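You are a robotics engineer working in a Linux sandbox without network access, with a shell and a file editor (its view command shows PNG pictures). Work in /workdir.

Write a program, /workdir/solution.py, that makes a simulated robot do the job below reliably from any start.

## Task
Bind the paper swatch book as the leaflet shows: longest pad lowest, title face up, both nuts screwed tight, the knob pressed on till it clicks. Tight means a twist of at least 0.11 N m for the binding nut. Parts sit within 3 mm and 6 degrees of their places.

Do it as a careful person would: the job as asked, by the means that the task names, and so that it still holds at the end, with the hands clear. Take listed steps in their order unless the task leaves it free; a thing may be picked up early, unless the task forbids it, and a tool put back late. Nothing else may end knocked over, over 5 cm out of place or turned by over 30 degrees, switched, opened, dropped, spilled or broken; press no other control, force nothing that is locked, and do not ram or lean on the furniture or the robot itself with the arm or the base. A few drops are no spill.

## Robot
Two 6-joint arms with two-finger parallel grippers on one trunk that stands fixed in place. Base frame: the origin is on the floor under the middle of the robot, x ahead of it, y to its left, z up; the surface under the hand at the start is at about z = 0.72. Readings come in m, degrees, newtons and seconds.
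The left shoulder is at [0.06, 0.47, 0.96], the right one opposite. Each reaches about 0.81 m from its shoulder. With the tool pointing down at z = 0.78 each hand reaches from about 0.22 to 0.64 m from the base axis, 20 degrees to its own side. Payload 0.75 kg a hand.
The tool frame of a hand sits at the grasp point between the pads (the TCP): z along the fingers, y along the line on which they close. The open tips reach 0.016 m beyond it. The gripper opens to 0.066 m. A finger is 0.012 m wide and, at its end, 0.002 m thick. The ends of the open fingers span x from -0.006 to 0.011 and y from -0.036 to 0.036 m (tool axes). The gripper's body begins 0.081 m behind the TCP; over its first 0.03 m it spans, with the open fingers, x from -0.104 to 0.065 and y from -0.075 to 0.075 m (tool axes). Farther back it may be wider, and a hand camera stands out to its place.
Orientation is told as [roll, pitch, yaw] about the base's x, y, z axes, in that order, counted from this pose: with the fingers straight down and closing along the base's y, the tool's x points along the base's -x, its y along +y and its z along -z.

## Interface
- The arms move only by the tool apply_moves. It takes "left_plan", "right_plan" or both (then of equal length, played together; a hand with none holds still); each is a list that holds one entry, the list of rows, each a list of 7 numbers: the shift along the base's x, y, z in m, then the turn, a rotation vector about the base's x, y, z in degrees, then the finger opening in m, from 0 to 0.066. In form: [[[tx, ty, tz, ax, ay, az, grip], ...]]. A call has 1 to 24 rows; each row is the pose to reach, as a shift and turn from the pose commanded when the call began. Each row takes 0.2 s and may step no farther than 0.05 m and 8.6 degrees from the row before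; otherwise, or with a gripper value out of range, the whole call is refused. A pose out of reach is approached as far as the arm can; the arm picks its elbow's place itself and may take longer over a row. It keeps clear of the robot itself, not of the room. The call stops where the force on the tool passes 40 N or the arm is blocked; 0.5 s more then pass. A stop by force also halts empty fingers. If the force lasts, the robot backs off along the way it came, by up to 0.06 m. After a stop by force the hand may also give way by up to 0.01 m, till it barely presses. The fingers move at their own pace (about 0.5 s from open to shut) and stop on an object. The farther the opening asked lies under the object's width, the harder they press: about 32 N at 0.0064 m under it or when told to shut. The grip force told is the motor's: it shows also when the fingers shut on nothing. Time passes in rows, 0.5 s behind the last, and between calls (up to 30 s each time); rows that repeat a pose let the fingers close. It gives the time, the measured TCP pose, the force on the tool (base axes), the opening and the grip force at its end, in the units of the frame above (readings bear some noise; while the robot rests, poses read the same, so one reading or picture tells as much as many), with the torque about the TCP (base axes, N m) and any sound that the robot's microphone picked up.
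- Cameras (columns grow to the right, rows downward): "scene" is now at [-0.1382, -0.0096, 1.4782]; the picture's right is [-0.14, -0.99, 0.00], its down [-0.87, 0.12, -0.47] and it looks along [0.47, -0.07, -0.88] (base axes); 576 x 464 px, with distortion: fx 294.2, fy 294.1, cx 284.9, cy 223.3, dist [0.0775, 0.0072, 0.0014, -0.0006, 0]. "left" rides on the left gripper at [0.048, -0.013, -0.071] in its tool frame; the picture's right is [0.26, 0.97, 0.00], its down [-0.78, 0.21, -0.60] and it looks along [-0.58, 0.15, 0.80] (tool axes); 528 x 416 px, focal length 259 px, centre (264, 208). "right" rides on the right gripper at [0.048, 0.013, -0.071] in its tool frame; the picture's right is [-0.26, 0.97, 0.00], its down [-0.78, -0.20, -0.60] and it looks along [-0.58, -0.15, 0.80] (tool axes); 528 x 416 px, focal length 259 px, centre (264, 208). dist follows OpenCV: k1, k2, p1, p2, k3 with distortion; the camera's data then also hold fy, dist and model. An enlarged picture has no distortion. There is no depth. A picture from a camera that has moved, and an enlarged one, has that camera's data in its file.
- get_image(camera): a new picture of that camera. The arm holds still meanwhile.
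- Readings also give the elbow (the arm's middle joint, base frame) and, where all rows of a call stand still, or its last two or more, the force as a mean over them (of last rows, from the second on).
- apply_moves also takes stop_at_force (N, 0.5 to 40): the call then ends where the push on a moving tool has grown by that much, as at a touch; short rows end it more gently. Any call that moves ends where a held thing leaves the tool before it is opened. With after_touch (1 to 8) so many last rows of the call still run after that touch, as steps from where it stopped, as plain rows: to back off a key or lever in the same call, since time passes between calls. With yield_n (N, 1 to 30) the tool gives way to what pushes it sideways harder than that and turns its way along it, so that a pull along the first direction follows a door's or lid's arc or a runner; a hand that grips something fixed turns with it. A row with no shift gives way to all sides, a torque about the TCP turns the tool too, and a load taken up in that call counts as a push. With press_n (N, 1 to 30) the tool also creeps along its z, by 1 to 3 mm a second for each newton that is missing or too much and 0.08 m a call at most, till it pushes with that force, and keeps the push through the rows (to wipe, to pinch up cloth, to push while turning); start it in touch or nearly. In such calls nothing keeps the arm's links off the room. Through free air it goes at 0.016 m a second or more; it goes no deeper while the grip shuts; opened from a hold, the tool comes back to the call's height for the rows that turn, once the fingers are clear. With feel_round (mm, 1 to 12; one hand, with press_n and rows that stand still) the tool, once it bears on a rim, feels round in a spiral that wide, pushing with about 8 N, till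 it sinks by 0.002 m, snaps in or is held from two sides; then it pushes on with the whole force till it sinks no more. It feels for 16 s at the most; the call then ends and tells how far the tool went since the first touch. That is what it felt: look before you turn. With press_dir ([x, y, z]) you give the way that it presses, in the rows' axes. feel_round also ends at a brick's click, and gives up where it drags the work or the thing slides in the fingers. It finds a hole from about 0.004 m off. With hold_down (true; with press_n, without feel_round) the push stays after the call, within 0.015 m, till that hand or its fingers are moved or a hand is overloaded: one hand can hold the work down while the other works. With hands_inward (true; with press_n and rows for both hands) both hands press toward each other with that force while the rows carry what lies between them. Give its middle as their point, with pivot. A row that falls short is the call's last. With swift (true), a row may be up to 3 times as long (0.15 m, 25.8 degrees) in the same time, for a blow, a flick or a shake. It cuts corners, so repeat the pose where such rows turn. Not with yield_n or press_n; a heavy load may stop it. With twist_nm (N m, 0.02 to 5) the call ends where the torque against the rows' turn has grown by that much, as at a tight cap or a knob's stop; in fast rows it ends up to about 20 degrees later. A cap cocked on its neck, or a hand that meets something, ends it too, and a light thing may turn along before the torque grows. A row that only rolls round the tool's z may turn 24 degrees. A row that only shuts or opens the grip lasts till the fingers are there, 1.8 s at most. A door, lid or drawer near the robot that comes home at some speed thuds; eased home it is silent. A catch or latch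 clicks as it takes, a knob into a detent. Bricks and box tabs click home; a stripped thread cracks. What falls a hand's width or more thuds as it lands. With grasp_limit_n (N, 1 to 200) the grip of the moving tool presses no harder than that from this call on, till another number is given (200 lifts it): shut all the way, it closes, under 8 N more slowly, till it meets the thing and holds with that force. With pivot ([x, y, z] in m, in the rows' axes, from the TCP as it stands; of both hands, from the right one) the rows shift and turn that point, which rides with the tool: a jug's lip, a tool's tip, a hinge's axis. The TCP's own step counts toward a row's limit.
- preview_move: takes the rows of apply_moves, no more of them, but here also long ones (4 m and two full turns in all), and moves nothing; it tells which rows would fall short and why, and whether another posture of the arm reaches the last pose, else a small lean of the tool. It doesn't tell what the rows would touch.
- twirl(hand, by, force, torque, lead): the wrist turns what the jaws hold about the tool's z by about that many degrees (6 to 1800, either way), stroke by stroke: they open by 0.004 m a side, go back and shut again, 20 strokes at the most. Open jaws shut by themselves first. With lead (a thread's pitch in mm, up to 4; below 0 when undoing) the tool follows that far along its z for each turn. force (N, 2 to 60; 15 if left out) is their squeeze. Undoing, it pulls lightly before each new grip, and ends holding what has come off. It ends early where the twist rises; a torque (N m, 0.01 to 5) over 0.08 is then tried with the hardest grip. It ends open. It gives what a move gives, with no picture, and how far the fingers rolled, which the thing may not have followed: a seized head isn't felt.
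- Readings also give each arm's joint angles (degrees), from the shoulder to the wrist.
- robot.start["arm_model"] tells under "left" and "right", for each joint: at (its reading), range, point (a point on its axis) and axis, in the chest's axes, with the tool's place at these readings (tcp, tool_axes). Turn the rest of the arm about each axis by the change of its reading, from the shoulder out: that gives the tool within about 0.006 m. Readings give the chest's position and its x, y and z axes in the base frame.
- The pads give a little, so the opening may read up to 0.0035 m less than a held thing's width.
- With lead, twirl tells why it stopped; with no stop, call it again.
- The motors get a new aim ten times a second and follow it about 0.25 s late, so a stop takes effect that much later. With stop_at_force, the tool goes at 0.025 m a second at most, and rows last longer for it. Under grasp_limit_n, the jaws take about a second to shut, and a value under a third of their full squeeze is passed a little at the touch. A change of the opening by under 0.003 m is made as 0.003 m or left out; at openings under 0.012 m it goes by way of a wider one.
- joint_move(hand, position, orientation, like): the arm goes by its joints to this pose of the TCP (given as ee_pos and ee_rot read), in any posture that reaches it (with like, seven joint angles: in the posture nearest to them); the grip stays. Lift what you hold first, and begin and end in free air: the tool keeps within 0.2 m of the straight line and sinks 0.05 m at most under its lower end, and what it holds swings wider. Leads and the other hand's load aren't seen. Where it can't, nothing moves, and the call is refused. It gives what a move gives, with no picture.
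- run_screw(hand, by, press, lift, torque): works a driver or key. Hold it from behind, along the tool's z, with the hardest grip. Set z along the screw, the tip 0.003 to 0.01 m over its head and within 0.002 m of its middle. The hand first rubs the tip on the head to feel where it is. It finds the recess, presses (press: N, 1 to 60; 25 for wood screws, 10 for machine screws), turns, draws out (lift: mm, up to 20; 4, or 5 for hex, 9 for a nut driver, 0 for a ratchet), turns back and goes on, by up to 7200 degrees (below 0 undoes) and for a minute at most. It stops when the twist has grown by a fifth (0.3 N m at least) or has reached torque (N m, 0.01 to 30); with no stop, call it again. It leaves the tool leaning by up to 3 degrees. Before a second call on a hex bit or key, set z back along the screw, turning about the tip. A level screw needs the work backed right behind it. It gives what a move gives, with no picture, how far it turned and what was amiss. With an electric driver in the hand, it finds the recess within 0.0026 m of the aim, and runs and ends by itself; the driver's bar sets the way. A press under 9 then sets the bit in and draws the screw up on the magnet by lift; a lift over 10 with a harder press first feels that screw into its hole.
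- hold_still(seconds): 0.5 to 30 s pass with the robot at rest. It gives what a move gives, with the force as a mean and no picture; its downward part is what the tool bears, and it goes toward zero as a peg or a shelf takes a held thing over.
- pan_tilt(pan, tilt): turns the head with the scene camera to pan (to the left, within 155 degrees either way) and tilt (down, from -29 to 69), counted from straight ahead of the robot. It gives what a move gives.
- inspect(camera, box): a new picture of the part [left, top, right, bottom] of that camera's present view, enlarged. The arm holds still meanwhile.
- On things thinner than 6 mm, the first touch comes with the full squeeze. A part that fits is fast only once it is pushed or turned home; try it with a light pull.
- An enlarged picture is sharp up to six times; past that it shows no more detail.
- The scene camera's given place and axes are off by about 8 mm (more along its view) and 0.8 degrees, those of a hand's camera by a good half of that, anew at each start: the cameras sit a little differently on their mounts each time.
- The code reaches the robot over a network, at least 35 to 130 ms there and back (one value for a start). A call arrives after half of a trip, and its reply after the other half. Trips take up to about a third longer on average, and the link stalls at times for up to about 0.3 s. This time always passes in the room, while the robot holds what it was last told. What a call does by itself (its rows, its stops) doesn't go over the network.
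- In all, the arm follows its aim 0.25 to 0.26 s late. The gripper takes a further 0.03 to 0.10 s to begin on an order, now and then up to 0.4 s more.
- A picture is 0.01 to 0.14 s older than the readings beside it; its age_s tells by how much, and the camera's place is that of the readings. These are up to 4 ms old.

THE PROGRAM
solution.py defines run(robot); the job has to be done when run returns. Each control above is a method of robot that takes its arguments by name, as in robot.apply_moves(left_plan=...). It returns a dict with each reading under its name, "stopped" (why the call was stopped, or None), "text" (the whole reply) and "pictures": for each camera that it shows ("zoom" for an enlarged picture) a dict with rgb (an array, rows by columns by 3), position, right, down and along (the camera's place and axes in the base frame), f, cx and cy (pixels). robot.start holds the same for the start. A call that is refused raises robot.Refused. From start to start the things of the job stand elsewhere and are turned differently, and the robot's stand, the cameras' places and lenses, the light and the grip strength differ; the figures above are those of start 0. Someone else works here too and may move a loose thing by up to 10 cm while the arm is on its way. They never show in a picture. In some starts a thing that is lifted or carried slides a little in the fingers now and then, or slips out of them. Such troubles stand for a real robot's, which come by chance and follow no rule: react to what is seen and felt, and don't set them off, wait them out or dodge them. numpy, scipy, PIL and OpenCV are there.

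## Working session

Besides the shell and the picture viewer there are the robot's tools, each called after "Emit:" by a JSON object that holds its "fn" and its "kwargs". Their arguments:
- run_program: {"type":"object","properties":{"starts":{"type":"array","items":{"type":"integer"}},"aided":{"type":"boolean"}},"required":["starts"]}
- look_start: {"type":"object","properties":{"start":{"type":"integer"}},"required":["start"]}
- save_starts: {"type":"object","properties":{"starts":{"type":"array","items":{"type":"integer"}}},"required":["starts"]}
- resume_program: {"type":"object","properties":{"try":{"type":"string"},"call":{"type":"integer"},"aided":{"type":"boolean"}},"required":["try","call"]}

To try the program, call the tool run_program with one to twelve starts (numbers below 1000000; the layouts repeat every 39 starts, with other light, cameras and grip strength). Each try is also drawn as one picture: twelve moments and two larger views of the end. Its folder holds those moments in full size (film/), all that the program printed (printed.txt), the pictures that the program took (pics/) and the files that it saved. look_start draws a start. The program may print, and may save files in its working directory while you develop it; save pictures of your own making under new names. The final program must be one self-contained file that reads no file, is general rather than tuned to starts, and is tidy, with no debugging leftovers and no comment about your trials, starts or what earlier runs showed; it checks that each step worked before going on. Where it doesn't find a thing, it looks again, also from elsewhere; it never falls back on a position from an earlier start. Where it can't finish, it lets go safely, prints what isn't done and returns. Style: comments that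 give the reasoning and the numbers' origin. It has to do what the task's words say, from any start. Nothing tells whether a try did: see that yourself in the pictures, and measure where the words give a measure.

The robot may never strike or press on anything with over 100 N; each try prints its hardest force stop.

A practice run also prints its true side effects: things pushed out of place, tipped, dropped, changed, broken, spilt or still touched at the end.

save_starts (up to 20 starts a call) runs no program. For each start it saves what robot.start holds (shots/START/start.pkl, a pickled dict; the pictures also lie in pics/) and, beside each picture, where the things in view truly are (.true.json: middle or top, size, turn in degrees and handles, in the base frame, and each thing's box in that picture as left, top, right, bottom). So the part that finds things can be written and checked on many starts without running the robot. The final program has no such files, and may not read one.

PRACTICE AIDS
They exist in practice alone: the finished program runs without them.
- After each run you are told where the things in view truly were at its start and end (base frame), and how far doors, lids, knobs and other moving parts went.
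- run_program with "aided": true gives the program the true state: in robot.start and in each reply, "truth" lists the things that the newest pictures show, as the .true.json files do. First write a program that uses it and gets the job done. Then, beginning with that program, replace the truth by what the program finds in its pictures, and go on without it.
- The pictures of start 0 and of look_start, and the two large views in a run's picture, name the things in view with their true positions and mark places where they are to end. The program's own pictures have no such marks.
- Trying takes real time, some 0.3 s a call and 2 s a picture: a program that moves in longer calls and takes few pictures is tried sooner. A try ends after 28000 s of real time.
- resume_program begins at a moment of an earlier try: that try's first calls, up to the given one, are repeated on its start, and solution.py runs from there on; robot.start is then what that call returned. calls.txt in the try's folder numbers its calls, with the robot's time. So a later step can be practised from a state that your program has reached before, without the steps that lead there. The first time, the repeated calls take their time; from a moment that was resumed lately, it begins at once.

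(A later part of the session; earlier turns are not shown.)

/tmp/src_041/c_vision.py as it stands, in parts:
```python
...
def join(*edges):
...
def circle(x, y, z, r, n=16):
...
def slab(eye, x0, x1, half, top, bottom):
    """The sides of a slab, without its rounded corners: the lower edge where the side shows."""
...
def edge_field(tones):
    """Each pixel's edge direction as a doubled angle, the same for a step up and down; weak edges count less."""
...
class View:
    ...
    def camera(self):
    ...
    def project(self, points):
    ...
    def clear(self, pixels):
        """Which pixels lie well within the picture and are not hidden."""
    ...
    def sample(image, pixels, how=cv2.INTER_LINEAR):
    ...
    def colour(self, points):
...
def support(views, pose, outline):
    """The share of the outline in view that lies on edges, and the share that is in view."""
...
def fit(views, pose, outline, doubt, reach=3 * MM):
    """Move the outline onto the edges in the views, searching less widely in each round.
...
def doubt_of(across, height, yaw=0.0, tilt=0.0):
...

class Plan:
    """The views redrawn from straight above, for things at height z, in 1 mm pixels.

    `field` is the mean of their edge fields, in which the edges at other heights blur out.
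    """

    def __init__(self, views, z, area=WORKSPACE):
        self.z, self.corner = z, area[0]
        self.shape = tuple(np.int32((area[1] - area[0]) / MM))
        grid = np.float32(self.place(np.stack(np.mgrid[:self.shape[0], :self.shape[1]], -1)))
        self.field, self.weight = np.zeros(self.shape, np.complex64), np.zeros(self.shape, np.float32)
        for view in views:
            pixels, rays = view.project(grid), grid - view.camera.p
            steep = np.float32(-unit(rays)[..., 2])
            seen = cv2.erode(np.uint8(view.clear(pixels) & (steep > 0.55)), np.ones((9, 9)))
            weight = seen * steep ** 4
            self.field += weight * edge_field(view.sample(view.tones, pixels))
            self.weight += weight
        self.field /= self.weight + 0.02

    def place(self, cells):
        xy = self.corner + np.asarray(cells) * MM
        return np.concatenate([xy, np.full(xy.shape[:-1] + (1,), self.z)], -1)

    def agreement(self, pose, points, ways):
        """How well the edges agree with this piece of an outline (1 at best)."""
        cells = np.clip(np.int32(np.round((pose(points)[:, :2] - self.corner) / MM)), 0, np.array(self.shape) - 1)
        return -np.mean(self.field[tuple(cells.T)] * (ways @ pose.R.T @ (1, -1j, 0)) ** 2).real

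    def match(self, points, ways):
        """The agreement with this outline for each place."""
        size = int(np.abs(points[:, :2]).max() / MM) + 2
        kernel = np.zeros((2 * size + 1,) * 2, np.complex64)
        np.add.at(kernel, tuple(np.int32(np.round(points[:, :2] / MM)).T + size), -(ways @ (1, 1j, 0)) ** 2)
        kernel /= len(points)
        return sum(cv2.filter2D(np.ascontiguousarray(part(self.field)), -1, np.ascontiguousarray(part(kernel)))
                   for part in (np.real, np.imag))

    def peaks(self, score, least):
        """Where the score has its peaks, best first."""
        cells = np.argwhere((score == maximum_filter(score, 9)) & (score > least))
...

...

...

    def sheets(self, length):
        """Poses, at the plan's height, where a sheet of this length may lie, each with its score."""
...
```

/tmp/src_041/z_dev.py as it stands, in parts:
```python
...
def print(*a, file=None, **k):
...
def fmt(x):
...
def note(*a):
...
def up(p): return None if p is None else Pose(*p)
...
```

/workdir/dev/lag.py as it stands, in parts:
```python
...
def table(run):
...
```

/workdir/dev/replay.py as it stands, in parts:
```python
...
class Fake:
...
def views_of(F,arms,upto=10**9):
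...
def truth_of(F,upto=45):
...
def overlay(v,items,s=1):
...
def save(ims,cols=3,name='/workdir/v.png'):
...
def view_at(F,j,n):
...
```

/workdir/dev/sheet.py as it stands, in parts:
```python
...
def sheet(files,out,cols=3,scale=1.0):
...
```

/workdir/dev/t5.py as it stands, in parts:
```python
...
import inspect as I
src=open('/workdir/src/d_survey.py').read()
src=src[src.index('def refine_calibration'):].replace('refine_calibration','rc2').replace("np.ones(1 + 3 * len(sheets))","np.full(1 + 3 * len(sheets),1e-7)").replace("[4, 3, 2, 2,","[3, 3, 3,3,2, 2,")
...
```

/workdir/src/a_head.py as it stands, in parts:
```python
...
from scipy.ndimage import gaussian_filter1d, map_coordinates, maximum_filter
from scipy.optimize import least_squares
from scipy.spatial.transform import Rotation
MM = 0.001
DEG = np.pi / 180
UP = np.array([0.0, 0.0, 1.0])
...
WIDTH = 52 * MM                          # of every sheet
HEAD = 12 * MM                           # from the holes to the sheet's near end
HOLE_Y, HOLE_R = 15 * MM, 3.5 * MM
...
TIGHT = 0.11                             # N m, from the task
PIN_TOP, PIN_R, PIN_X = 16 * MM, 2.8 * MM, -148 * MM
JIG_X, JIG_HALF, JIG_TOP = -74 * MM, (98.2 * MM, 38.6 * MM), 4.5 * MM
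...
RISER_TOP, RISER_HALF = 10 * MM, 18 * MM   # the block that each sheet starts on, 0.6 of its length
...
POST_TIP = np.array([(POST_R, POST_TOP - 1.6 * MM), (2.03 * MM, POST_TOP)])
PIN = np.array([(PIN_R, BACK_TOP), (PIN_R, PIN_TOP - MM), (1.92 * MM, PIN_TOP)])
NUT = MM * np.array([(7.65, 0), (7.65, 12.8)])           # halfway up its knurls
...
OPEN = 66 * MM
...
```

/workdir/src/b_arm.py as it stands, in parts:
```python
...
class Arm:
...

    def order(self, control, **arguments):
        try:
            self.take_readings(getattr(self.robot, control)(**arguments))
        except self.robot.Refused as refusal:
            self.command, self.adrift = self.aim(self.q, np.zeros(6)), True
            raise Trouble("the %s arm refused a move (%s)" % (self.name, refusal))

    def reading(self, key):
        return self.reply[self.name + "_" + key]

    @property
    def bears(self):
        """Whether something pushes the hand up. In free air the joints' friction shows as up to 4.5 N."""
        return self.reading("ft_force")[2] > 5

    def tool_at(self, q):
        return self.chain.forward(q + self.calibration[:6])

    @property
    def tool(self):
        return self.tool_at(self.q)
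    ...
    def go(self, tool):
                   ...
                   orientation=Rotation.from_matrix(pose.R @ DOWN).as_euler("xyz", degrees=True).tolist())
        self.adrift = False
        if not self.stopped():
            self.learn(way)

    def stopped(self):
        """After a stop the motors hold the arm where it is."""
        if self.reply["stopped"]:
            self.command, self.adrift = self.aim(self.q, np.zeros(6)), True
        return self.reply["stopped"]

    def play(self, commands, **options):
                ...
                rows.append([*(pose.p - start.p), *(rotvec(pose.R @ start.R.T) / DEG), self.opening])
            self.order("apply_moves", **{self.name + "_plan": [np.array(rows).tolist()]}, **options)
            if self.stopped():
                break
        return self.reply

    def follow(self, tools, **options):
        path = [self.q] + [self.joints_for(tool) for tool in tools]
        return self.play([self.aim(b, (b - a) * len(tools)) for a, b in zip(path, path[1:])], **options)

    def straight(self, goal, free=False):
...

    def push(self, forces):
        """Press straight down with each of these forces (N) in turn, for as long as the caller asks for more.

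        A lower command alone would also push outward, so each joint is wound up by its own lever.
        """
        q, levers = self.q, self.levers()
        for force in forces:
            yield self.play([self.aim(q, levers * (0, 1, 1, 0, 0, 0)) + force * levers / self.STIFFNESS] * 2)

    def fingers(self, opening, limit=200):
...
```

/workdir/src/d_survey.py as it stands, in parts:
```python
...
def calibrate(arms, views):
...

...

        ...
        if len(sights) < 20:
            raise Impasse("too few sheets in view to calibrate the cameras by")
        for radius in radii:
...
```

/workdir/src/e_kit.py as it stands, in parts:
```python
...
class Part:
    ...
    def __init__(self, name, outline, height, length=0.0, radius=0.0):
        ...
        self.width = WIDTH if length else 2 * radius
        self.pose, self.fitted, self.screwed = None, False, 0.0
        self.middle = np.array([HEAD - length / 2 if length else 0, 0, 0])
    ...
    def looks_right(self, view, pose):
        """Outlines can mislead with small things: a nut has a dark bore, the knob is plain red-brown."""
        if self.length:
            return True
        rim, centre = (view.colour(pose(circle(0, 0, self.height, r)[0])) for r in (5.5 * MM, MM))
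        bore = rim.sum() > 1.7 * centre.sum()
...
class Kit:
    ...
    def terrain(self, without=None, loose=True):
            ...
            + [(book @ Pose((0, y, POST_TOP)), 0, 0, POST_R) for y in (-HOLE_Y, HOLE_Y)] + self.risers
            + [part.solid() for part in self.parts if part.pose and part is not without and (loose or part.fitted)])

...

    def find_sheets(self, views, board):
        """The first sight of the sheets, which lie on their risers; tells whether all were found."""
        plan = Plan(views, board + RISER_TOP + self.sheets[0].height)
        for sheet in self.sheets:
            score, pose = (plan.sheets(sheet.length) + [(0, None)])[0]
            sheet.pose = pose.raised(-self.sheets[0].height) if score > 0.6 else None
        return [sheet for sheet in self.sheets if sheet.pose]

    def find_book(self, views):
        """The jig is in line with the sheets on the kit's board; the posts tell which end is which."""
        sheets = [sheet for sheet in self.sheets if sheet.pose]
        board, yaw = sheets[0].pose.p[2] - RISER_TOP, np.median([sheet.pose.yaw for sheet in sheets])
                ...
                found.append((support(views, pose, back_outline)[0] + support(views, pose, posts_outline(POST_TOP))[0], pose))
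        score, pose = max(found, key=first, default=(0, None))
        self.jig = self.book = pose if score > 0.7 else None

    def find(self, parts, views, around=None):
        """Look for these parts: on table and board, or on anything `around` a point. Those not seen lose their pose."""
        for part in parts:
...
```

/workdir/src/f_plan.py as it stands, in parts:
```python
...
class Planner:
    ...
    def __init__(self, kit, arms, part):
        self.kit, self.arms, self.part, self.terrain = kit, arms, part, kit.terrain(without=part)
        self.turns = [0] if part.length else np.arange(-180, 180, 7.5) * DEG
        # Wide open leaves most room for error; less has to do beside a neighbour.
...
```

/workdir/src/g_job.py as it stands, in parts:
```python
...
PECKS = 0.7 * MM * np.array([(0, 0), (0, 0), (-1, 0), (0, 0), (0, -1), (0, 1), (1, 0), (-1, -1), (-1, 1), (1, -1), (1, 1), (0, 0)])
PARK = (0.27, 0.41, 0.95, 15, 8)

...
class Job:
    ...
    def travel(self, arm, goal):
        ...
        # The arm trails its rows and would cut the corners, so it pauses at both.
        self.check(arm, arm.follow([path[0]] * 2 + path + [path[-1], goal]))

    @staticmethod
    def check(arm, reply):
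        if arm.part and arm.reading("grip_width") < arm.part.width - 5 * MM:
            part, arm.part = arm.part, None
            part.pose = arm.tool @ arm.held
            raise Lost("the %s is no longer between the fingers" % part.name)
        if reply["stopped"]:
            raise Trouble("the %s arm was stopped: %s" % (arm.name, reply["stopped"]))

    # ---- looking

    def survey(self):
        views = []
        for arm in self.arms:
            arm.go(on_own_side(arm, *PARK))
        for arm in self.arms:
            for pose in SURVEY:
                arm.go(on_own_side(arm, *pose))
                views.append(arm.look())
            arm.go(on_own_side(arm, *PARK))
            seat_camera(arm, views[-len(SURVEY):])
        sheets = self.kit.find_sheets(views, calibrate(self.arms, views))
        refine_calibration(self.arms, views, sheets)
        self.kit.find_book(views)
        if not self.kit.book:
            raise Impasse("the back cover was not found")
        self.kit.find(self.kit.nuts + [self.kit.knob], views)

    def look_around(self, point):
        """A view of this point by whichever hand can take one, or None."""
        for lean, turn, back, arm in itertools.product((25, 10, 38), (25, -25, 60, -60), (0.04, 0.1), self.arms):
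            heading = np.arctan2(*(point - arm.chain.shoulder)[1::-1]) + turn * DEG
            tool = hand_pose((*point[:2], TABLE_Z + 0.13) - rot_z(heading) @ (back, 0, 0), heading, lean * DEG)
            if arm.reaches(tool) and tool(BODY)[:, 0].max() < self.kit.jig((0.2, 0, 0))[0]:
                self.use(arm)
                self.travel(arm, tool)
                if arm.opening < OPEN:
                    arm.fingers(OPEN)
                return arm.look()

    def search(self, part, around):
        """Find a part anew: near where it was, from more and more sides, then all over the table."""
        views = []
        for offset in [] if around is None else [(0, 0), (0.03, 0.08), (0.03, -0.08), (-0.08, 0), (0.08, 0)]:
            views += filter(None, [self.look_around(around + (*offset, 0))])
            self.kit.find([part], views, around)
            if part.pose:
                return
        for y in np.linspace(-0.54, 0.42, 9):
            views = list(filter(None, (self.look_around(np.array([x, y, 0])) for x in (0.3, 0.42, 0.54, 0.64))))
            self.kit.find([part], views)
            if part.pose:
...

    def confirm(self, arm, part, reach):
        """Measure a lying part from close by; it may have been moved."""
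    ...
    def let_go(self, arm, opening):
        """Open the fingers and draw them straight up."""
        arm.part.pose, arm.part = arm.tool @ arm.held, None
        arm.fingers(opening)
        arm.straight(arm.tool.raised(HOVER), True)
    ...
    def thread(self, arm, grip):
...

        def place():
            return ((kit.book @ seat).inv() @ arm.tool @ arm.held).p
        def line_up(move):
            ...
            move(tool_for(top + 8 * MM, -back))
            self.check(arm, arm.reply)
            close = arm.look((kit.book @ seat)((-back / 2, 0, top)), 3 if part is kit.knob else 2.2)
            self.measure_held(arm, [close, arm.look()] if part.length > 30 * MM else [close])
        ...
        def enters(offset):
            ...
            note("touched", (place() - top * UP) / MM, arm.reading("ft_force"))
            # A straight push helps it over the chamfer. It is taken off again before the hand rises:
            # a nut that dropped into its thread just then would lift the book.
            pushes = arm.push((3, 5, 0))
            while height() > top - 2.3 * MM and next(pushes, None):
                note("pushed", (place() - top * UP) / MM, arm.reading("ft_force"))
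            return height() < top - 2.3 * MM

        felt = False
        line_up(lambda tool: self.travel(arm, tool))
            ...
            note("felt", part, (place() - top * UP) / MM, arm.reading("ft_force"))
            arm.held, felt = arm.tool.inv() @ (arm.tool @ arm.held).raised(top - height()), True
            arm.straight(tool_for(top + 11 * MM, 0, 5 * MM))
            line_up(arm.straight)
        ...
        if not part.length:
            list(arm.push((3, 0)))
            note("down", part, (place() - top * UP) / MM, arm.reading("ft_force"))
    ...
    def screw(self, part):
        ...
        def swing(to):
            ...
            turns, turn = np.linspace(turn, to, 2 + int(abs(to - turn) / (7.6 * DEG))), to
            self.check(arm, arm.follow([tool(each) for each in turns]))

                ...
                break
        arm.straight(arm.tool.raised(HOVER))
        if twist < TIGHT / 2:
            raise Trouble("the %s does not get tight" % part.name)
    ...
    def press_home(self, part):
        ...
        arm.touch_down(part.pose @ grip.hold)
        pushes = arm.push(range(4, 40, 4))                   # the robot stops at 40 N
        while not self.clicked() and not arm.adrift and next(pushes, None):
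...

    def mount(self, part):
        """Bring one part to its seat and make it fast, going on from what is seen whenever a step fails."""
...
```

View /workdir/v.png

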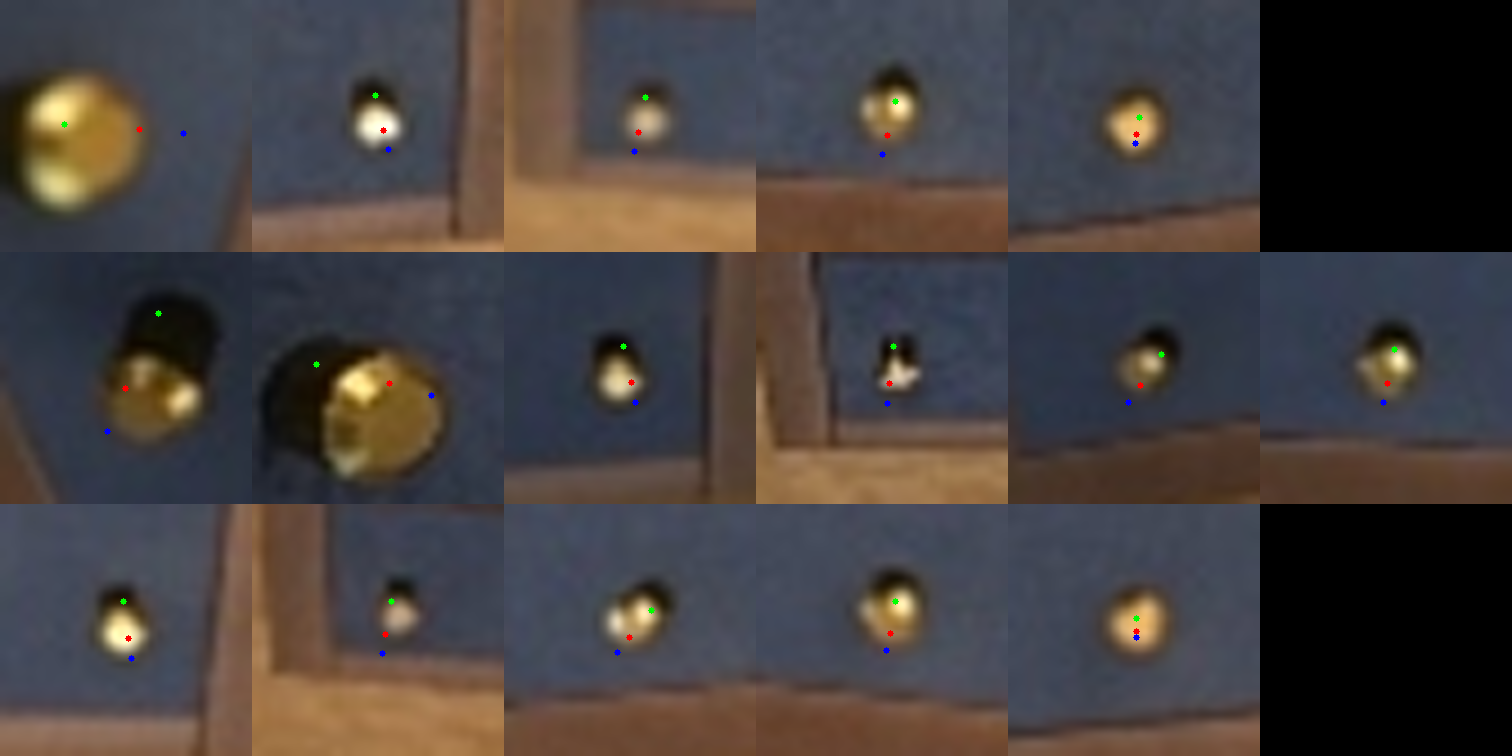

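```bash
cd /workdir && cp -r src /tmp/src_043 && python3 - <<'EOF'
import re
def sub(f,a,b,n=1):
    s=open(f).read(); assert s.count(a)>=1,(f,a[:50]); s=s.replace(a,b) if n==0 else s.replace(a,b,n); open(f,'w').write(s)
A='src/a_head.py'
sub(A,"PIN_TOP, PIN_R, PIN_X = 16 * MM, 2.8 * MM, -148 * MM","PIN_TOP, PIN_R, PIN_X = 12.5 * MM, 2.9 * MM, -147.6 * MM")
sub(A,"(1.92 * MM, PIN_TOP)","(2 * MM, PIN_TOP)")
sub(A,"from scipy.optimize import least_squares","from scipy.optimize import least_squares, linear_sum_assignment")
B='src/b_arm.py'
sub(B,'''        self.adrift = False
        if not self.stopped():
            self.learn(way)

    def stopped(self):
        """After a stop the motors hold the arm where it is."""
        if self.reply["stopped"]:
            self.command, self.adrift = self.aim(self.q, np.zeros(6)), True
        return self.reply["stopped"]
''','''        self.adrift = False
        self.learn(way)
''')
sub(B,'''    def order(self, control, **arguments):
        try:
            self.take_readings(getattr(self.robot, control)(**arguments))
        except self.robot.Refused as refusal:
            self.command, self.adrift = self.aim(self.q, np.zeros(6)), True
            raise Trouble("the %s arm refused a move (%s)" % (self.name, refusal))
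''','''    def order(self, control, **arguments):
        """Every move goes through here, and is checked for a stop and for the loss of the load."""
        try:
            self.take_readings(getattr(self.robot, control)(**arguments))
            stop = self.reply["stopped"]
        except self.robot.Refused as refusal:
            stop = "refused: %s" % refusal
        if stop:                                         # the motors then hold the arm where it is
            self.command, self.adrift = self.aim(self.q, np.zeros(6)), True
        if self.part and self.reading("grip_width") < self.part.width - 5 * MM:
            raise Lost("the %s is no longer between the fingers" % self.release().name)
        if stop:
            raise Trouble("the %s arm was %s" % (self.name, stop))

    def release(self):
        """From now on the load counts as lying where it was last held."""
        part, self.part = self.part, None
        part.pose = self.tool @ self.held
        return part
''')
sub(B,'''            self.order("apply_moves", **{self.name + "_plan": [np.array(rows).tolist()]}, **options)
            if self.stopped():
                break
        return self.reply

    def follow(self, tools, **options):
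        path = [self.q] + [self.joints_for(tool) for tool in tools]
        return self.play([self.aim(b, (b - a) * len(tools)) for a, b in zip(path, path[1:])], **options)
''','''            self.order("apply_moves", **{self.name + "_plan": [np.array(rows).tolist()]}, **options)

    def follow(self, tools):
        path = [self.q] + [self.joints_for(tool) for tool in tools]
        self.play([self.aim(b, (b - a) * len(tools)) for a, b in zip(path, path[1:])])
''')
sub(B,'''    def push(self, forces):
        """Press straight down with each of these forces (N) in turn, for as long as the caller asks for more.

        A lower command alone would also push outward, so each joint is wound up by its own lever.
        """
        q, levers = self.q, self.levers()
        for force in forces:
            yield self.play([self.aim(q, levers * (0, 1, 1, 0, 0, 0)) + force * levers / self.STIFFNESS] * 2)
''','''    def push(self, forces, until=lambda: False):
        """Press straight down with each of these forces (N) in turn, unless the aim is reached sooner.

        A lower command alone would also push outward, so each joint is wound up by its own lever.
        """
        q, levers = self.q, self.levers()
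        for force in forces:
            if not until():
                self.play([self.aim(q, levers * (0, 1, 1, 0, 0, 0)) + force * levers / self.STIFFNESS] * 2)
''')
C='src/c_vision.py'
s=open(C).read()
s=s[:s.index('class Plan:')]+'''class Plan:
    """The views redrawn from straight above in 1 mm pixels, for things at height z or on some `levels` from there up.

    `field` is the mean of their edge fields, in which the edges at other heights blur out.
    """
    CELL = MM * np.array([1, 1, 3])

    def __init__(self, views, z, area=WORKSPACE, levels=1):
        self.corner, self.shape = np.r_[area[0], z], np.r_[np.int32((area[1] - area[0]) / MM), levels]
        self.field = np.zeros(self.shape, np.complex64)
        for level in range(levels):
            places = np.float32(self.place(np.dstack([*np.mgrid[:self.shape[0], :self.shape[1]], np.full(self.shape[:2], level)])))
            total = 0.02 if levels == 1 else 0.5         # to tell a height, several views have to agree
            for view in views:
                pixels, steep = view.project(places), np.float32(unit(view.camera.p - places)[..., 2])
                weight = cv2.erode(np.uint8(view.clear(pixels) & (steep > 0.55)), np.ones((9, 9))) * steep ** 4
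                self.field[..., level] += weight * edge_field(view.sample(view.tones, pixels))
                total = total + weight
            self.field[..., level] /= total

    def place(self, cells):
        return self.corner + cells * self.CELL

    def at(self, values, cells):
        return values[tuple(np.moveaxis(np.clip(np.int32(np.round(cells)), 0, self.shape - 1), -1, 0))]

    def agreement(self, origin, turns, points, ways):
        """How well the edges agree with this piece of an outline (1 at best), for each of these turns of it."""
        points, ways = (np.einsum("tij,nj->tni", turns, each) for each in (points, ways))
        along = unit(ways[..., :2]) @ (1, -1j)
        return -np.mean(self.at(self.field, (origin + points - self.corner) / self.CELL) * along ** 2, axis=1).real

    def match(self, points, ways):
        """The agreement with this level outline for each place."""
        size = int(np.abs(points[:, :2]).max() / MM) + 2
        kernel = np.zeros((2 * size + 1,) * 2, np.complex64)
        np.add.at(kernel, tuple(np.int32(np.round(points[:, :2] / MM)).T + size), -(ways @ (1, 1j, 0)) ** 2 / len(points))
        return np.dstack([sum(cv2.filter2D(part(level).copy(), -1, part(kernel).copy()) for part in (np.real, np.imag))
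                          for level in np.moveaxis(self.field, 2, 0)])

    def peaks(self, score, least):
        """Where the score has its peaks, best first."""
        cells = np.argwhere((score == maximum_filter(score, 9)) & (score > least))
        cells = cells[np.argsort(-self.at(score, cells))]
        ahead, behind = (self.at(score, cells[:, None] + way * np.eye(3)) for way in (1, -1))
        return self.place(cells + (ahead - behind) / 2 / np.maximum(2 * self.at(score, cells)[:, None] - ahead - behind, 1e-6))

    def rings(self, radius, least):
        return self.peaks(self.match(*circle(0, 0, 0, radius, 64)), least)

    def hole_pairs(self, least):
        holes = self.rings(0.87 * HOLE_R, least)[:80]                # seen aslant, they look smaller
        return [(a, b) for a, b in itertools.combinations(holes, 2)
                if abs(np.linalg.norm(a - b) - 2 * HOLE_Y) < 3.5 * MM and abs(a[2] - b[2]) < 1.4 * HOLE_Y]

    def sheet_at(self, pair, length):
        """The score and the pose of a sheet's top face, if it has this length and this pair of holes."""
        y, origin = unit(pair[0] - pair[1]), np.mean(pair, axis=0)
        x = unit(np.cross(y, UP))
        pitches = np.arange(-72, 73, 1.5) if self.shape[2] > 1 else [0]
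        turns = np.c_[x, y, np.cross(x, y)] @ Rotation.from_euler("YZ", grid(pitches, np.r_[-4:5, 176:185]), degrees=True).as_matrix()
        left, right, end, head = slab(np.zeros(3), HEAD - length, HEAD, WIDTH / 2, 0, 0)
        # All sheets agree on the sides as far as they go; the far end tells the length.
        scores = (self.agreement(origin, turns, *join(left, right, head)) + self.agreement(origin, turns, *end)) / 2
        return scores.max(), Pose(origin, turns[scores.argmax()])
'''
open(C,'w').write(s)
E='src/e_kit.py'
s=open(E).read()
a=s.index('    def find_sheets'); b=s.index('    def find_book')
s=s[:a]+'''    def find_sheets(self, views, board):
        """The first sight of the sheets, on their risers. Each pair of holes can belong to only one of them."""
        plan = Plan(views, board + RISER_TOP + self.sheets[0].height)
        pairs = plan.hole_pairs(0.25)
        found = [[plan.sheet_at(pair, sheet.length) for pair in pairs] for sheet in self.sheets]
        for i, j in zip(*linear_sum_assignment([[score for score, _ in row] for row in found], maximize=True)):
            score, pose = found[i][j]
            self.sheets[i].pose = pose.raised(-self.sheets[0].height) if score > 0.6 else None
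        return [sheet for sheet in self.sheets if sheet.pose]

'''+s[b:]
open(E,'w').write(s)
EOF
sed -n 1,200p src/e_kit.py | grep -n "def " 
```

```text
8:    def __init__(self, name, outline, height, length=0.0, radius=0.0):
19:    def solid(self):
22:    def riser(self):
27:    def looks_right(self, view, pose):
39:    def __init__(self, solids):
44:    def height(self, points, margin=0.0):
51:    def room(self, points, margin):
59:    def __init__(self):
68:    def terrain(self, without=None, loose=True):
77:    def seat(self, part):
86:    def find_sheets(self, views, board):
96:    def find_book(self, views):
112:    def find(self, parts, views, around=None):
136:    def taken(self, pose):
140:    def judge(part, pose, views):
```

```bash
cd /workdir && python3 - <<'EOF'
def sub(f,a,b,n=1):
    s=open(f).read(); assert s.count(a)>=1,(f,a[:50]); s=s.replace(a,b) if n==0 else s.replace(a,b,n); open(f,'w').write(s)
E='src/e_kit.py'
s=open(E).read()
a=s.index('    def find(self, parts'); 
s=s[:a]+'''    def find_round(self, part, views, area=WORKSPACE):
        """Look for a nut or the knob, standing on whatever there is in this area."""
        terrain, found = self.terrain(), []
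        heights = terrain.height(grid(*(np.arange(*span, 10 * MM) for span in area.T), [0]))
        for ground in terrain.tops[:2, 2] if area is WORKSPACE else np.unique(np.round(heights / (3 * MM))) * 3 * MM:
            for top in Plan(views, ground + NUT[-1, 1], area).rings(part.radius, 0.25)[:8]:
                pose = Pose((*top[:2], terrain.height(top)))
                if abs(pose.p[2] - ground) < 3.5 * MM and not self.taken(pose):
                    found.append(self.judge(part, pose, views, doubt_of(4 * MM, 0.5 * MM)))
        score, pose = max(found, key=first, default=(0, None))
        part.pose = pose if score > 0.65 else None

    def find_sheet(self, sheet, views, area):
        """Look for a sheet however it may have fallen: flat, aslant on something, or leaning on the posts."""
        plan = Plan(views, TABLE_Z, area, 33)
        tops = sorted((plan.sheet_at(pair, sheet.length) for pair in plan.hole_pairs(0.2)), key=first, reverse=True)
        found = [self.judge(sheet, top @ Pose(-sheet.height * UP), views, doubt_of(3 * MM, 3 * MM, 3 * DEG, 4 * DEG))
                 for top in [top for _, top in tops if not self.taken(top)][:4]]
        score, pose = max(found, key=first, default=(0, None))
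        if score > 0.6:
            # What it lies flat on tells its height better than the pictures do.
            sunk = self.terrain().room(flat(*pose.p, pose.yaw)(sheet.underside), 0)
            sheet.pose = flat(*pose.raised(-sunk).p, pose.yaw) if pose.tilt < 2.5 * DEG and abs(sunk) < 3 * MM else pose

    def taken(self, pose):
        return any(part.pose and not part.fitted and np.linalg.norm((part.pose.p - pose.p)[:2]) < 8 * MM for part in self.parts)

    def is_on(self, part):
        """Whether the part lies level with its holes round their posts; a sheet must also be down."""
        off = (self.book @ self.seat(part)).inv() @ part.pose
        if part.length:
            return np.linalg.norm(off.p) < 4 * MM and off.tilt < 3 * DEG and abs(np.sin(off.yaw)) < 0.1
        return np.linalg.norm(off.p[:2]) < 2 * MM and off.tilt < 3 * DEG

    @staticmethod
    def judge(part, pose, views, doubt):
        """The part's outline fitted to its best views from this pose on, and its support there."""
        views = [view for view in views if support([view], pose, part.outline)[1] > 0.6]
        views = sorted(views, key=lambda view: np.linalg.norm(view.camera.p - pose.p))[:4]
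        if not views:
            return 0, pose
        pose = fit(views, pose, part.outline, doubt)
        each = [(view, fit([view], pose, part.outline, np.minimum(doubt, doubt_of(MM, 0, DEG)), MM)) for view in views]
        return np.median([support([view], own, part.outline)[0] * part.looks_right(view, own)
                          for view, own in each]), pose

'''
open(E,'w').write(s)
sub(E,'''        """Outlines can mislead with small things: a nut has a dark bore, the knob is plain red-brown."""
        if self.length:
            return True
''','''        """Most of an outline can lie on something else. A sheet must end where its length says, a nut
        has a dark bore, and the knob is plain red-brown."""
        if self.length:
            share, in_view = support([view], pose, lambda eye: slab(eye, HEAD - self.length, HEAD, WIDTH / 2, self.height, 0)[2])
            return share > 0.5 or in_view < 0.3
''')
sub(E,'''    def solid(self):
        return self.pose @ Pose(self.middle + self.height * UP), *self.half, self.radius
''','''    def solid(self, pose):
        return pose @ Pose(self.middle + self.height * UP), *self.half, self.radius
''')
sub(E,'''            + [part.solid() for part in self.parts if part.pose and part is not without and (loose or part.fitted)])''',
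'''            + [part.solid(book @ self.seat(part) if part.fitted else part.pose) for part in self.parts
               if part.fitted or (loose and part.pose and part is not without)])''')
sub(E,"self.pose, self.fitted, self.screwed = None, False, 0.0","self.pose, self.set_on, self.screwed, self.fitted = None, False, 0.0, False")
F='src/f_plan.py'
sub(F,"self.turns = [0] if part.length else np.arange(-180, 180, 7.5) * DEG","self.turns = [0, np.pi] if part is kit.strip else [0] if part.length else np.arange(-180, 180, 7.5) * DEG")
G='src/g_job.py'
sub(G,'''        self.check(arm, arm.follow([path[0]] * 2 + path + [path[-1], goal]))

    @staticmethod
    def check(arm, reply):
        if arm.part and arm.reading("grip_width") < arm.part.width - 5 * MM:
            part, arm.part = arm.part, None
            part.pose = arm.tool @ arm.held
            raise Lost("the %s is no longer between the fingers" % part.name)
        if reply["stopped"]:
            raise Trouble("the %s arm was stopped: %s" % (arm.name, reply["stopped"]))
''','''        arm.follow([path[0]] * 2 + path + [path[-1], goal])
''')
s=open(G).read()
a=s.index('    def survey(self)'); b=s.index('    def confirm(')
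s=s[:a]+'''    def survey(self):
        """Calibrate the arms and find the kit; if that fails, with more views from other places."""
        kit, views = self.kit, []
        for arm in self.arms:
            arm.go(on_own_side(arm, *PARK))
        for shift in (0, 0, 0), (0, -0.04, -0.02), (-0.03, 0.04, 0.02):
            for arm in self.arms:
                for pose in SURVEY:
                    arm.go(on_own_side(arm, *pose).shifted(shift))
                    views.append(arm.look())
                arm.go(on_own_side(arm, *PARK))
                seat_camera(arm, views[-len(SURVEY):])
            with suppress(Lost):
                refine_calibration(self.arms, views, kit.find_sheets(views, calibrate(self.arms, views)))
                kit.find_book(views)
                for part in kit.nuts + [kit.knob]:
                    kit.find_round(part, views)
                return
        raise Impasse("the kit was not found")

    def look_at(self, point):
        """A view of this point, if a hand can take one; rather by the hand that is at work."""
        arms = sorted(self.arms, key=lambda arm: arm is not self.active)
        for arm, lean, turn, back in itertools.product(arms, (25, 10, 38), (25, -25, 60, -60), (0.04, 0.1)):
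            heading = np.arctan2(*(point - arm.chain.shoulder)[1::-1]) + turn * DEG
            tool = hand_pose((*point[:2], TABLE_Z + 0.13) - rot_z(heading) @ (back, 0, 0), heading, lean * DEG)
            if arm.reaches(tool) and tool(BODY)[:, 0].max() < self.kit.jig((0.2, 0, 0))[0]:
                self.use(arm)
                self.travel(arm, tool)
                if arm.opening < OPEN:
                    arm.fingers(OPEN)
                yield arm.look()
                return

    def search(self, part, around):
        """Find a part anew: where it was, from more and more sides, then all over the table."""
        find = self.kit.find_sheet if part.length else self.kit.find_round
        centres = grid((0.32, 0.56), np.arange(-0.54, 0.4, 0.18), [0])
        if around is not None:
            centres = [around] + sorted(centres, key=lambda centre: np.linalg.norm(centre - around))
        for centre in centres:
            views = []
            for offsets in SIDES if centre is around else SIDES[:1]:
                views += [view for offset in offsets for view in self.look_at(centre + (*offset, 0))]
                find(part, views, centre[:2] + [[-0.16], [0.16]])
                note("search", part, part.pose, len(views))
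                if part.pose:
                    part.set_on = self.kit.is_on(part)
                    return
        raise Impasse("the %s was not found" % part.name)

'''+s[b:]
s=s.replace('''PARK = (0.27''','''# From where a lost part is looked at, in two rounds.
SIDES = [(0.05, 0), (-0.02, 0.07), (-0.02, -0.07)], [(-0.09, 0), (0.06, -0.08), (0.06, 0.08)]
PARK = (0.27''')
s=s.replace('''        arm.part.pose, arm.part = arm.tool @ arm.held, None
''','''        arm.release()
''')
s=s.replace('''            self.check(arm, arm.reply)
''','')
s=s.replace('''            self.check(arm, arm.follow([tool(each) for each in turns]))''','''            arm.follow([tool(each) for each in turns])''')
a=s.index('            # A straight push helps it'); b=s.index('        felt = False')
s=s[:a]+'''            # A straight push helps it over the chamfer. It is taken off again before the hand rises:
            # a nut that dropped into its thread just then would lift the book.
            arm.push((3, 5, 0), is_in)
            return is_in()

'''+s[b:]
s=s.replace('''        def place():''','''        def is_in():
            return height() < top - 2.3 * MM

        def place():''')
s=s.replace('''            arm.held, felt = arm.tool.inv() @ (arm.tool @ arm.held).raised(top - height()), True
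''','''            error, felt = top - height(), True               # which of the two is off, it cannot tell
            arm.held, kit.book = arm.tool.inv() @ (arm.tool @ arm.held).raised(error / 2), kit.book.raised(-error / 2)
''')
s=s.replace("list(arm.push((3, 0)))","arm.push((3, 0))")
a=s.index('        pushes = arm.push(range'); b=s.index('        arm.straight(arm.tool.raised(HOVER))\n        if not self.clicked')
s=s[:a]+'''        arm.push(range(4, 40, 4), self.clicked)              # the robot stops at 40 N
        note("push", arm.miss(part.pose @ grip.hold) / MM, arm.reading("ft_force"))
'''+s[b:]
a=s.index('    def mount(self')
s=s[:a]+'''    def bring(self, part):
        """Carry a part onto its posts or pin, or to a spot from which that can be done."""
        take, give, last = Planner(self.kit, self.arms, part).plan()
        note("plan", part, take, give)
        self.take(part, take)
        if not last:
            return self.lay_down(take.arm, give)
        take.arm.heard, part.screwed = "", 0.0
        self.thread(take.arm, give)
        self.let_go(take.arm, min(give.opening, WIDTH + 9 * MM))
        if part.length:
            self.check_seated(take.arm, part)
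        part.set_on = True

    def mount(self, part):
        """Bring one part to its seat and make it fast, going on from what is seen whenever a step fails."""
        around, failed = None, False
        for _ in range(12):
            try:
                if failed:
                    self.free_hand()
                    failed = False
                if not part.pose:
                    self.search(part, around)
                if not part.set_on:
                    self.bring(part)
                if part.set_on:
                    if not part.length:
                        (self.press_home if part is self.kit.knob else self.screw)(part)
                    part.fitted = True
                    note("fitted", part)
                    return
            except Trouble as trouble:
                print("%s; trying again" % trouble)
                failed = True
                if isinstance(trouble, Lost):
                    around, part.pose, part.set_on = part.pose(part.middle), None, False
        raise Impasse("the %s could not be fitted" % part.name)

    def free_hand(self):
        """Lay down what the working hand holds, or draw it out of whatever it is at."""
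        arm = self.active
        if arm and arm.part:
            self.lay_down(arm, Planner(self.kit, self.arms, arm.part).aside(arm))
        elif arm:
            if not arm.opening:
                arm.fingers(min(arm.reading("grip_width") + 8 * MM, OPEN))
            arm.straight(arm.tool.raised(HOVER))

    def give_up(self):
        """Leave the hand empty and clear. A load for which no spot works out is set down where it is."""
        with suppress(Trouble):
            self.free_hand()
        arm = self.active
        if arm and arm.part:
            with suppress(Trouble):
                room = self.kit.terrain(without=arm.part).room((arm.tool @ arm.held)(arm.part.underside), 0)
                arm.straight(arm.tool.raised(-room))
            if arm.part:
                self.let_go(arm, min(arm.part.width + 8 * MM, OPEN))

    def run(self):
        try:
            self.survey()
            for part in self.kit.parts:
                self.mount(part)
        except (Trouble, Impasse) as trouble:
            print("Stopped: %s." % trouble)
            with suppress(Trouble):
                self.give_up()
        with suppress(Trouble):
            self.use(None)
        left = self.doubts + ["the %s is not fitted" % part.name for part in self.kit.parts if not part.fitted]
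        print("Not done: %s." % ", ".join(left) if left else "The swatch book is bound.")


def run(robot):
    Job(robot).run()
'''
open(G,'w').write(s)
sub('src/d_survey.py','raise Impasse("too few sheets in view to calibrate the cameras by")','raise Lost("too few sheets are in view to calibrate the cameras by")')
sub(E,'''        score, pose = max(found, key=first, default=(0, None))
        self.jig = self.book = pose if score > 0.7 else None
''','''        score, pose = max(found, key=first, default=(0, None))
        if score < 0.7:
            raise Lost("the back cover is not seen")
        self.jig = self.book = pose
''')
EOF
grep -n "check(" src/*.py; sed -n '/def thread/,/def check_seated/p' src/g_job.py | tail -42; cat dev/t23.py dev/mock.py; ls shots
```

```text
        felt = False
        line_up(lambda tool: self.travel(arm, tool))
        if not part.length:
            # Pictures tell a round part's height badly, so its foot first feels for the tip, beside the bore.
            arm.settle(tool_for(top + 6 * MM, 0, 5 * MM), 1.3 * MM)
            arm.touch_down(tool_for(top + MM, 0, 5 * MM))
            note("felt", part, (place() - top * UP) / MM, arm.reading("ft_force"))
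            error, felt = top - height(), True               # which of the two is off, it cannot tell
            arm.held, kit.book = arm.tool.inv() @ (arm.tool @ arm.held).raised(error / 2), kit.book.raised(-error / 2)
            arm.straight(tool_for(top + 11 * MM, 0, 5 * MM))
            line_up(arm.straight)
        for attempt, offset in enumerate(PECKS):
            if attempt and (attempt % 3 == 0 or not part.length):
                line_up(arm.straight)
            entered = enters(offset)
            note("entered", part, entered, (place() - top * UP) / MM, arm.reading("ft_force"))
            if entered:
                break
            arm.straight(tool_for(top + 11 * MM))
        else:
            raise Trouble("the %s does not go on" % part.name)
        if not part.length:
            arm.push((3, 0))
            note("down", part, (place() - top * UP) / MM, arm.reading("ft_force"))
            return
        # The fingertips end on the sheet below. Where the sheet stops sooner, mostly on the posts' shoulder,
        # it is raised and tried again. Heights are good to 4 mm, but near that shoulder less has to do.
        lowest, offsets = max(-lowest_of(arm.held.inv()), 0), iter(PECKS[:8])
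        down, offset = lowest + np.clip((top - SHOULDER - lowest) / 2, 1.5 * MM, 4 * MM), next(offsets)
        while offset is not None and height() > lowest + MM:
            before = height()
            arm.straight(tool_for(max(before - 8 * MM, lowest - 2 * MM), *offset))
            if height() < down:
                break
            if height() > before - 2 * MM:
                note("caught", part, (place() - top * UP) / MM, lowest - top, arm.reading("ft_force"))
                offset = next(offsets, None)
                if offset is not None:
                    arm.straight(tool_for(before + 4 * MM, *offset))
        note("down", part, place() / MM, lowest, arm.reading("ft_force"))

    def check_seated(self, arm, part):
exec(open('/workdir/dev/mock.py').read().split("if __name__")[0])
for s in map(int,sys.argv[1:]):
    K,arms=mock(s); out=''
    for p in K.sheets: p.pose=K.book@K.seat(p); p.fitted=True
    for p in K.parts[11:]:
        if p.pose is None: continue
        for leg in range(3):
            try: take,give,last=Planner(K,arms,p).plan()
            except Trouble as e: out+=' FAIL %s'%(p.pose.p*1e3); break
            out+=' %s%.0f/%.1f%s'%(take.arm.name[0],np.arcsin(take.hold.R[2,0])/DEG,take.cost+give.cost,'' if last else '>')
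            p.pose=give.pose
            if last: break
        p.pose=K.book@K.seat(p)
        if p is not K.knob:
            a,h,*t=Planner(K,arms,p).strokes(); out+=' [%s l%.0f %.0f]'%(a.name[0],np.arcsin(h.R[2,0])/DEG,(t[0]-t[-1])/DEG)
        p.fitted=True; out+=' |'
    print(s,K.book.p[:2]*1e3,out,flush=True)
exec(open('/workdir/dev/replay.py').read())
import json
OFF=[(-49,222),(-53,-134),(-57,-310),(-61,310),(-65,134),(-69,-222),(113,310),(117,134),(121,-222),(126,-134),(130,222)]
def mock(s):
    T={}
    for f in glob.glob(f'/workdir/shots/{s}/pics/*.true.json')+glob.glob(f'/workdir/shots/{s}/*.true.json'):
        d=json.load(open(f)); d=d if isinstance(d,list) else d.get('things',d)
        for t in d: T[(t['name'],tuple(t.get('centre',t.get('top',[]))))]=t
    b=[k[1] for k in T if k[0]=='posted back cover']; b=b[0] if b else (.44,-.025)
    class R: start=pickle.load(open(f'/workdir/shots/{s}/start.pkl','rb'))
    arms=[Arm(R,h) for h in('left','right')]; K=Kit(); K.jig=K.book=flat(b[0]+.074,b[1],.729)
    for p,(x,y) in zip(K.sheets,OFF): p.pose=flat(b[0]+x*MM+p.length/2-HEAD,b[1]+y*MM,.739)
    K.risers=[s.riser() for s in K.sheets]
    for p,k in zip(K.nuts,[k for k in T if k[0]=='binding nut']): p.pose=flat(*k[1][:2],.729 if k[1][2]>.73 else .72)
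    for k in T:
        if k[0]=='pull knob': K.knob.pose=flat(*k[1][:2],.729 if k[1][2]>.73 else .72)
    return K,arms
def gs(g):
    t=g.pose@g.hold; tip=g.hold(TIPS); return '%s(%.0f,%.0f,%.0f y%.0f|x%.0f h%.0f l%.0f o%.0f c%.1f)'%(g.arm.name[0],*g.pose.p*1e3,g.pose.yaw/DEG,tip[0]*1e3,np.arctan2(g.hold.R[1,0],g.hold.R[0,0])/DEG,np.arcsin(g.hold.R[2,0])/DEG,g.opening*1e3,g.cost)
if __name__=='__main__':
  for s in map(int,sys.argv[1:]):
    K,arms=mock(s); print(s,K.book.p)
    for p in K.parts:
        if p.pose is None: continue
        for leg in range(3):
            t0=time.time()
            try: take,give,last=Planner(K,arms,p).plan()
            except Trouble as e: print('  ',e); break
            if not last or leg or not p.length: print('  ',p.name[:6],gs(take),'->',gs(give),round(time.time()-t0,1))
            p.pose=give.pose
            if last: break
        p.pose=K.book@K.seat(p); p.fitted=True
0
1
10
11
12
13
14
15
16
17
18
19
2
20
21
22
23
24
25
26
27
28
29
3
30
31
32
33
34
35
36
37
38
4
5
6
7
8
9
```

```bash
cd /workdir && cat > dev/t39.py <<'EOF'
exec(open('/workdir/dev/replay.py').read())
# replays the survey of runs and compares with the truth
for run in sys.argv[1:]:
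    F=Fake(run); j=Job(F); t0=time.time(); j.survey(); T=truth_of(F); out=''
    for p in j.kit.parts:
        if not p.pose: out+=' %s:NONE%s'%(p.name[:6],[t['centre'] for t in T if p.name.split()[-1] in t['name']]); continue
        c=p.pose(p.middle+p.height/2*UP)
        C=[t for t in T if (abs(t['size'][1]-p.length)<2e-3 if p.length else p.name.split()[-1] in t['name'])]
        d=min((c-t['centre'] for t in C),key=np.linalg.norm)*1e3
        if np.linalg.norm(d)>5.5: out+=' %s%s'%(p.name[:6],np.round(d))
    print(run,'%.0fs'%(time.time()-t0),out,flush=True)
EOF
(python3 dev/t39.py 043_start12 043_start6 043_start2 > /tmp/o1 2>&1 &) ; cat > /tmp/t9.py <<'EOF'
exec(open('/workdir/dev/replay.py').read())
F=Fake('043_start7'); j=at(F,511); V=[]
for n in (518,520,525,530,535):
    r=[e['reply'] for e in F.L[:n] if 'left_ee_pos' in e['reply']][-1]
    for a in j.arms: a.take_readings(r)
    V.append(view_at(F,j,n))
k=j.kit; s=k.strip; s.pose=None; area=np.array([.468,-.07])+[[-.16],[.16]]
for vs in (V[:3],V):
    t0=time.time()
    plan=Plan(vs,TABLE_Z,area,33); print(time.time()-t0)
    print(plan.rings(.87*HOLE_R,.2)[:8]*1e3, len(plan.hole_pairs(.2)))
    tops=sorted((plan.sheet_at(pair, s.length) for pair in plan.hole_pairs(0.2)), key=first, reverse=True)
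    for sc,t in tops[:4]:
        a,b=k.judge(s,t@Pose(-s.height*UP),vs,doubt_of(3*MM,3*MM,3*DEG,4*DEG)); print('%.2f'%sc,fmt(t),'%.2f'%a,fmt(b))
    k.find_sheet(s,vs,area); print(s.pose and fmt(s.pose),time.time()-t0); 
    if s.pose: save([overlay(v,[(s.pose,s.outline)]) for v in V])
    s.pose=None
EOF
python3 /tmp/t9.py; sleep 45; cat /tmp/o1
```

```text
1.6972627639770508
[[430.93 -64.3  772.1 ]
 [469.71 -84.73 785.43]
 [442.13 -56.15 773.37]
 [442.06 -81.01 773.02]
 [430.03 -70.74 731.15]
 [430.18 -67.75 749.75]
 [467.4  -54.37 786.59]
 [321.76 -71.84 735.53]] 63
0.68 [468.6 -69.6 786.0|3.7 -28.3 1.8] 0.85 [469.1 -69.4 783.3|3.2 -28.8 2.3]
0.42 [414.9 -61.9 812.8|97.3 -1.1 -149.8] 0.39 [417.0 -61.3 811.9|-102.3 -3.1 146.5]
0.28 [447.5 -51.0 813.2|-27.1 -24.6 -87.8] 0.27 [447.0 -53.1 811.5|-29.2 -26.1 -86.0]
0.26 [454.8 -55.3 780.0|24.7 -17.9 -85.4] 0.53 [455.7 -55.1 777.5|26.2 -16.9 -84.0]
[469.1 -69.4 783.3|3.2 -28.8 2.3] 5.900976896286011
2.6324472427368164
[[322.04 -72.12 735.46]
 [431.15 -64.43 773.49]
 [469.71 -84.73 785.43]
 [442.03 -56.29 773.4 ]
 [442.06 -81.01 773.02]
 [335.62 -59.81 808.05]
 [430.33 -73.31 774.1 ]
 [467.28 -54.44 786.21]] 63
0.69 [468.5 -69.6 785.8|3.0 -26.9 2.2] 0.86 [469.0 -69.6 783.8|2.6 -29.2 2.5]
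0.31 [454.7 -55.4 779.8|28.7 -12.0 -85.7] 0.00 [455.4 -55.4 777.7|26.4 -18.1 -85.0]
0.29 [415.0 -63.4 813.0|-92.1 -3.6 150.4] 0.24 [417.2 -64.5 812.9|-100.6 -8.1 143.4]
0.28 [523.6 -186.8 733.3|53.8 25.0 -83.0] 0.00 [525.7 -185.2 729.9|56.2 23.4 -73.7]
[469.0 -69.6 783.8|2.6 -29.2 2.5] 8.247660636901855
Traceback (most recent call last):
  File "/workdir/dev/t39.py", line 8, in <module>
    C=[t for t in T if (abs(t['size'][1]-p.length)<2e-3 if p.length else p.name.split()[-1] in t['name'])]
                            ~^^^^^^^^
KeyError: 'size'
```

```bash
cd /workdir && sed -i "s/T=truth_of(F); out/T=[t for t in truth_of(F) if 'size' in t]; out/" dev/t39.py && (python3 dev/t39.py 043_start12 043_start6 > /tmp/o1 2>&1 &) ; cat >> /tmp/t9.py <<'EOF'
k.find_sheet(s,V,area); t0=time.time()
print(*map(fmt,Planner(k,j.arms,s).plan()),time.time()-t0)
EOF
sed -i 's/for vs in (V\[:3\],V):/for vs in ():/' /tmp/t9.py; python3 /tmp/t9.py; sleep 40; cat /tmp/o1
```

```text
r(469,-70,784 y2|x1 h0 l15 lo-2.5 o66 c0.0) r(468,-70,777 y1|x1 h0 l15 lo-2.5 o66 c0.0) True 0.07979393005371094
043_start12 38s  knob[6. 2. 2.]
```

```bash
cd /workdir && sleep 20; cat /tmp/o1
```

```text
043_start12 38s  knob[6. 2. 2.]
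043_start6 35s  knob:NONE[[0.426, -0.457, 0.737]]
```

```bash
cd /workdir && cat > /tmp/t10.py <<'EOF'
exec(open('/workdir/dev/replay.py').read())
F=Fake('043_start6'); n0=F.L[0]['notes'][0][0]
j=at(F,n0); V=views_of(F,dict(left=j.arms[0],right=j.arms[1]),n0); k=j.kit
print(Plan(V,k.jig.p[2]+NUT[-1,1]).rings(k.knob.radius,.15)[:10]*1e3)
p=Pose((.428,-.457,k.jig.p[2]))
print(k.judge(k.knob,p,V,doubt_of(4*MM,.5*MM))[0])
ims=[]
for v in V:
    if v.clear(v.project(p.p[None]))[0]:
        q=fit([v],p,knob_outline,doubt_of(3*MM,0)); im=overlay(v,[(q,knob_outline)],5); u=np.int32(v.project(p.p)*5)
        ims.append(cv2.getRectSubPix(im,(300,300),(float(u[0]),float(u[1])))); print(support([v],q,knob_outline),k.knob.looks_right(v,q),v.colour(q(circle(0,0,.017,.0055)[0])),v.colour(q(circle(0,0,.017,.001)[0])))
save(ims,5)
EOF
python3 /tmp/t10.py
```

```text
[[ 425.85 -454.25  741.84]
 [ 542.01 -362.99  741.84]
 [ 372.4    -8.06  741.84]
 [ 403.94  116.27  741.84]
 [ 372.29   28.43  741.84]
 [ 542.44   30.15  741.84]
 [ 523.56  117.86  741.84]
 [ 756.27  238.26  741.84]
 [ 396.11 -275.41  741.84]
 [ 386.98 -415.32  741.84]]
0.5
(np.float64(0.6410256410256411), 1.0) False [150.  146.5 136.5] [149. 147. 136.]
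(np.float64(1.0), 1.0) True [111.   86.   65.5] [105.   83.5  66. ]
```

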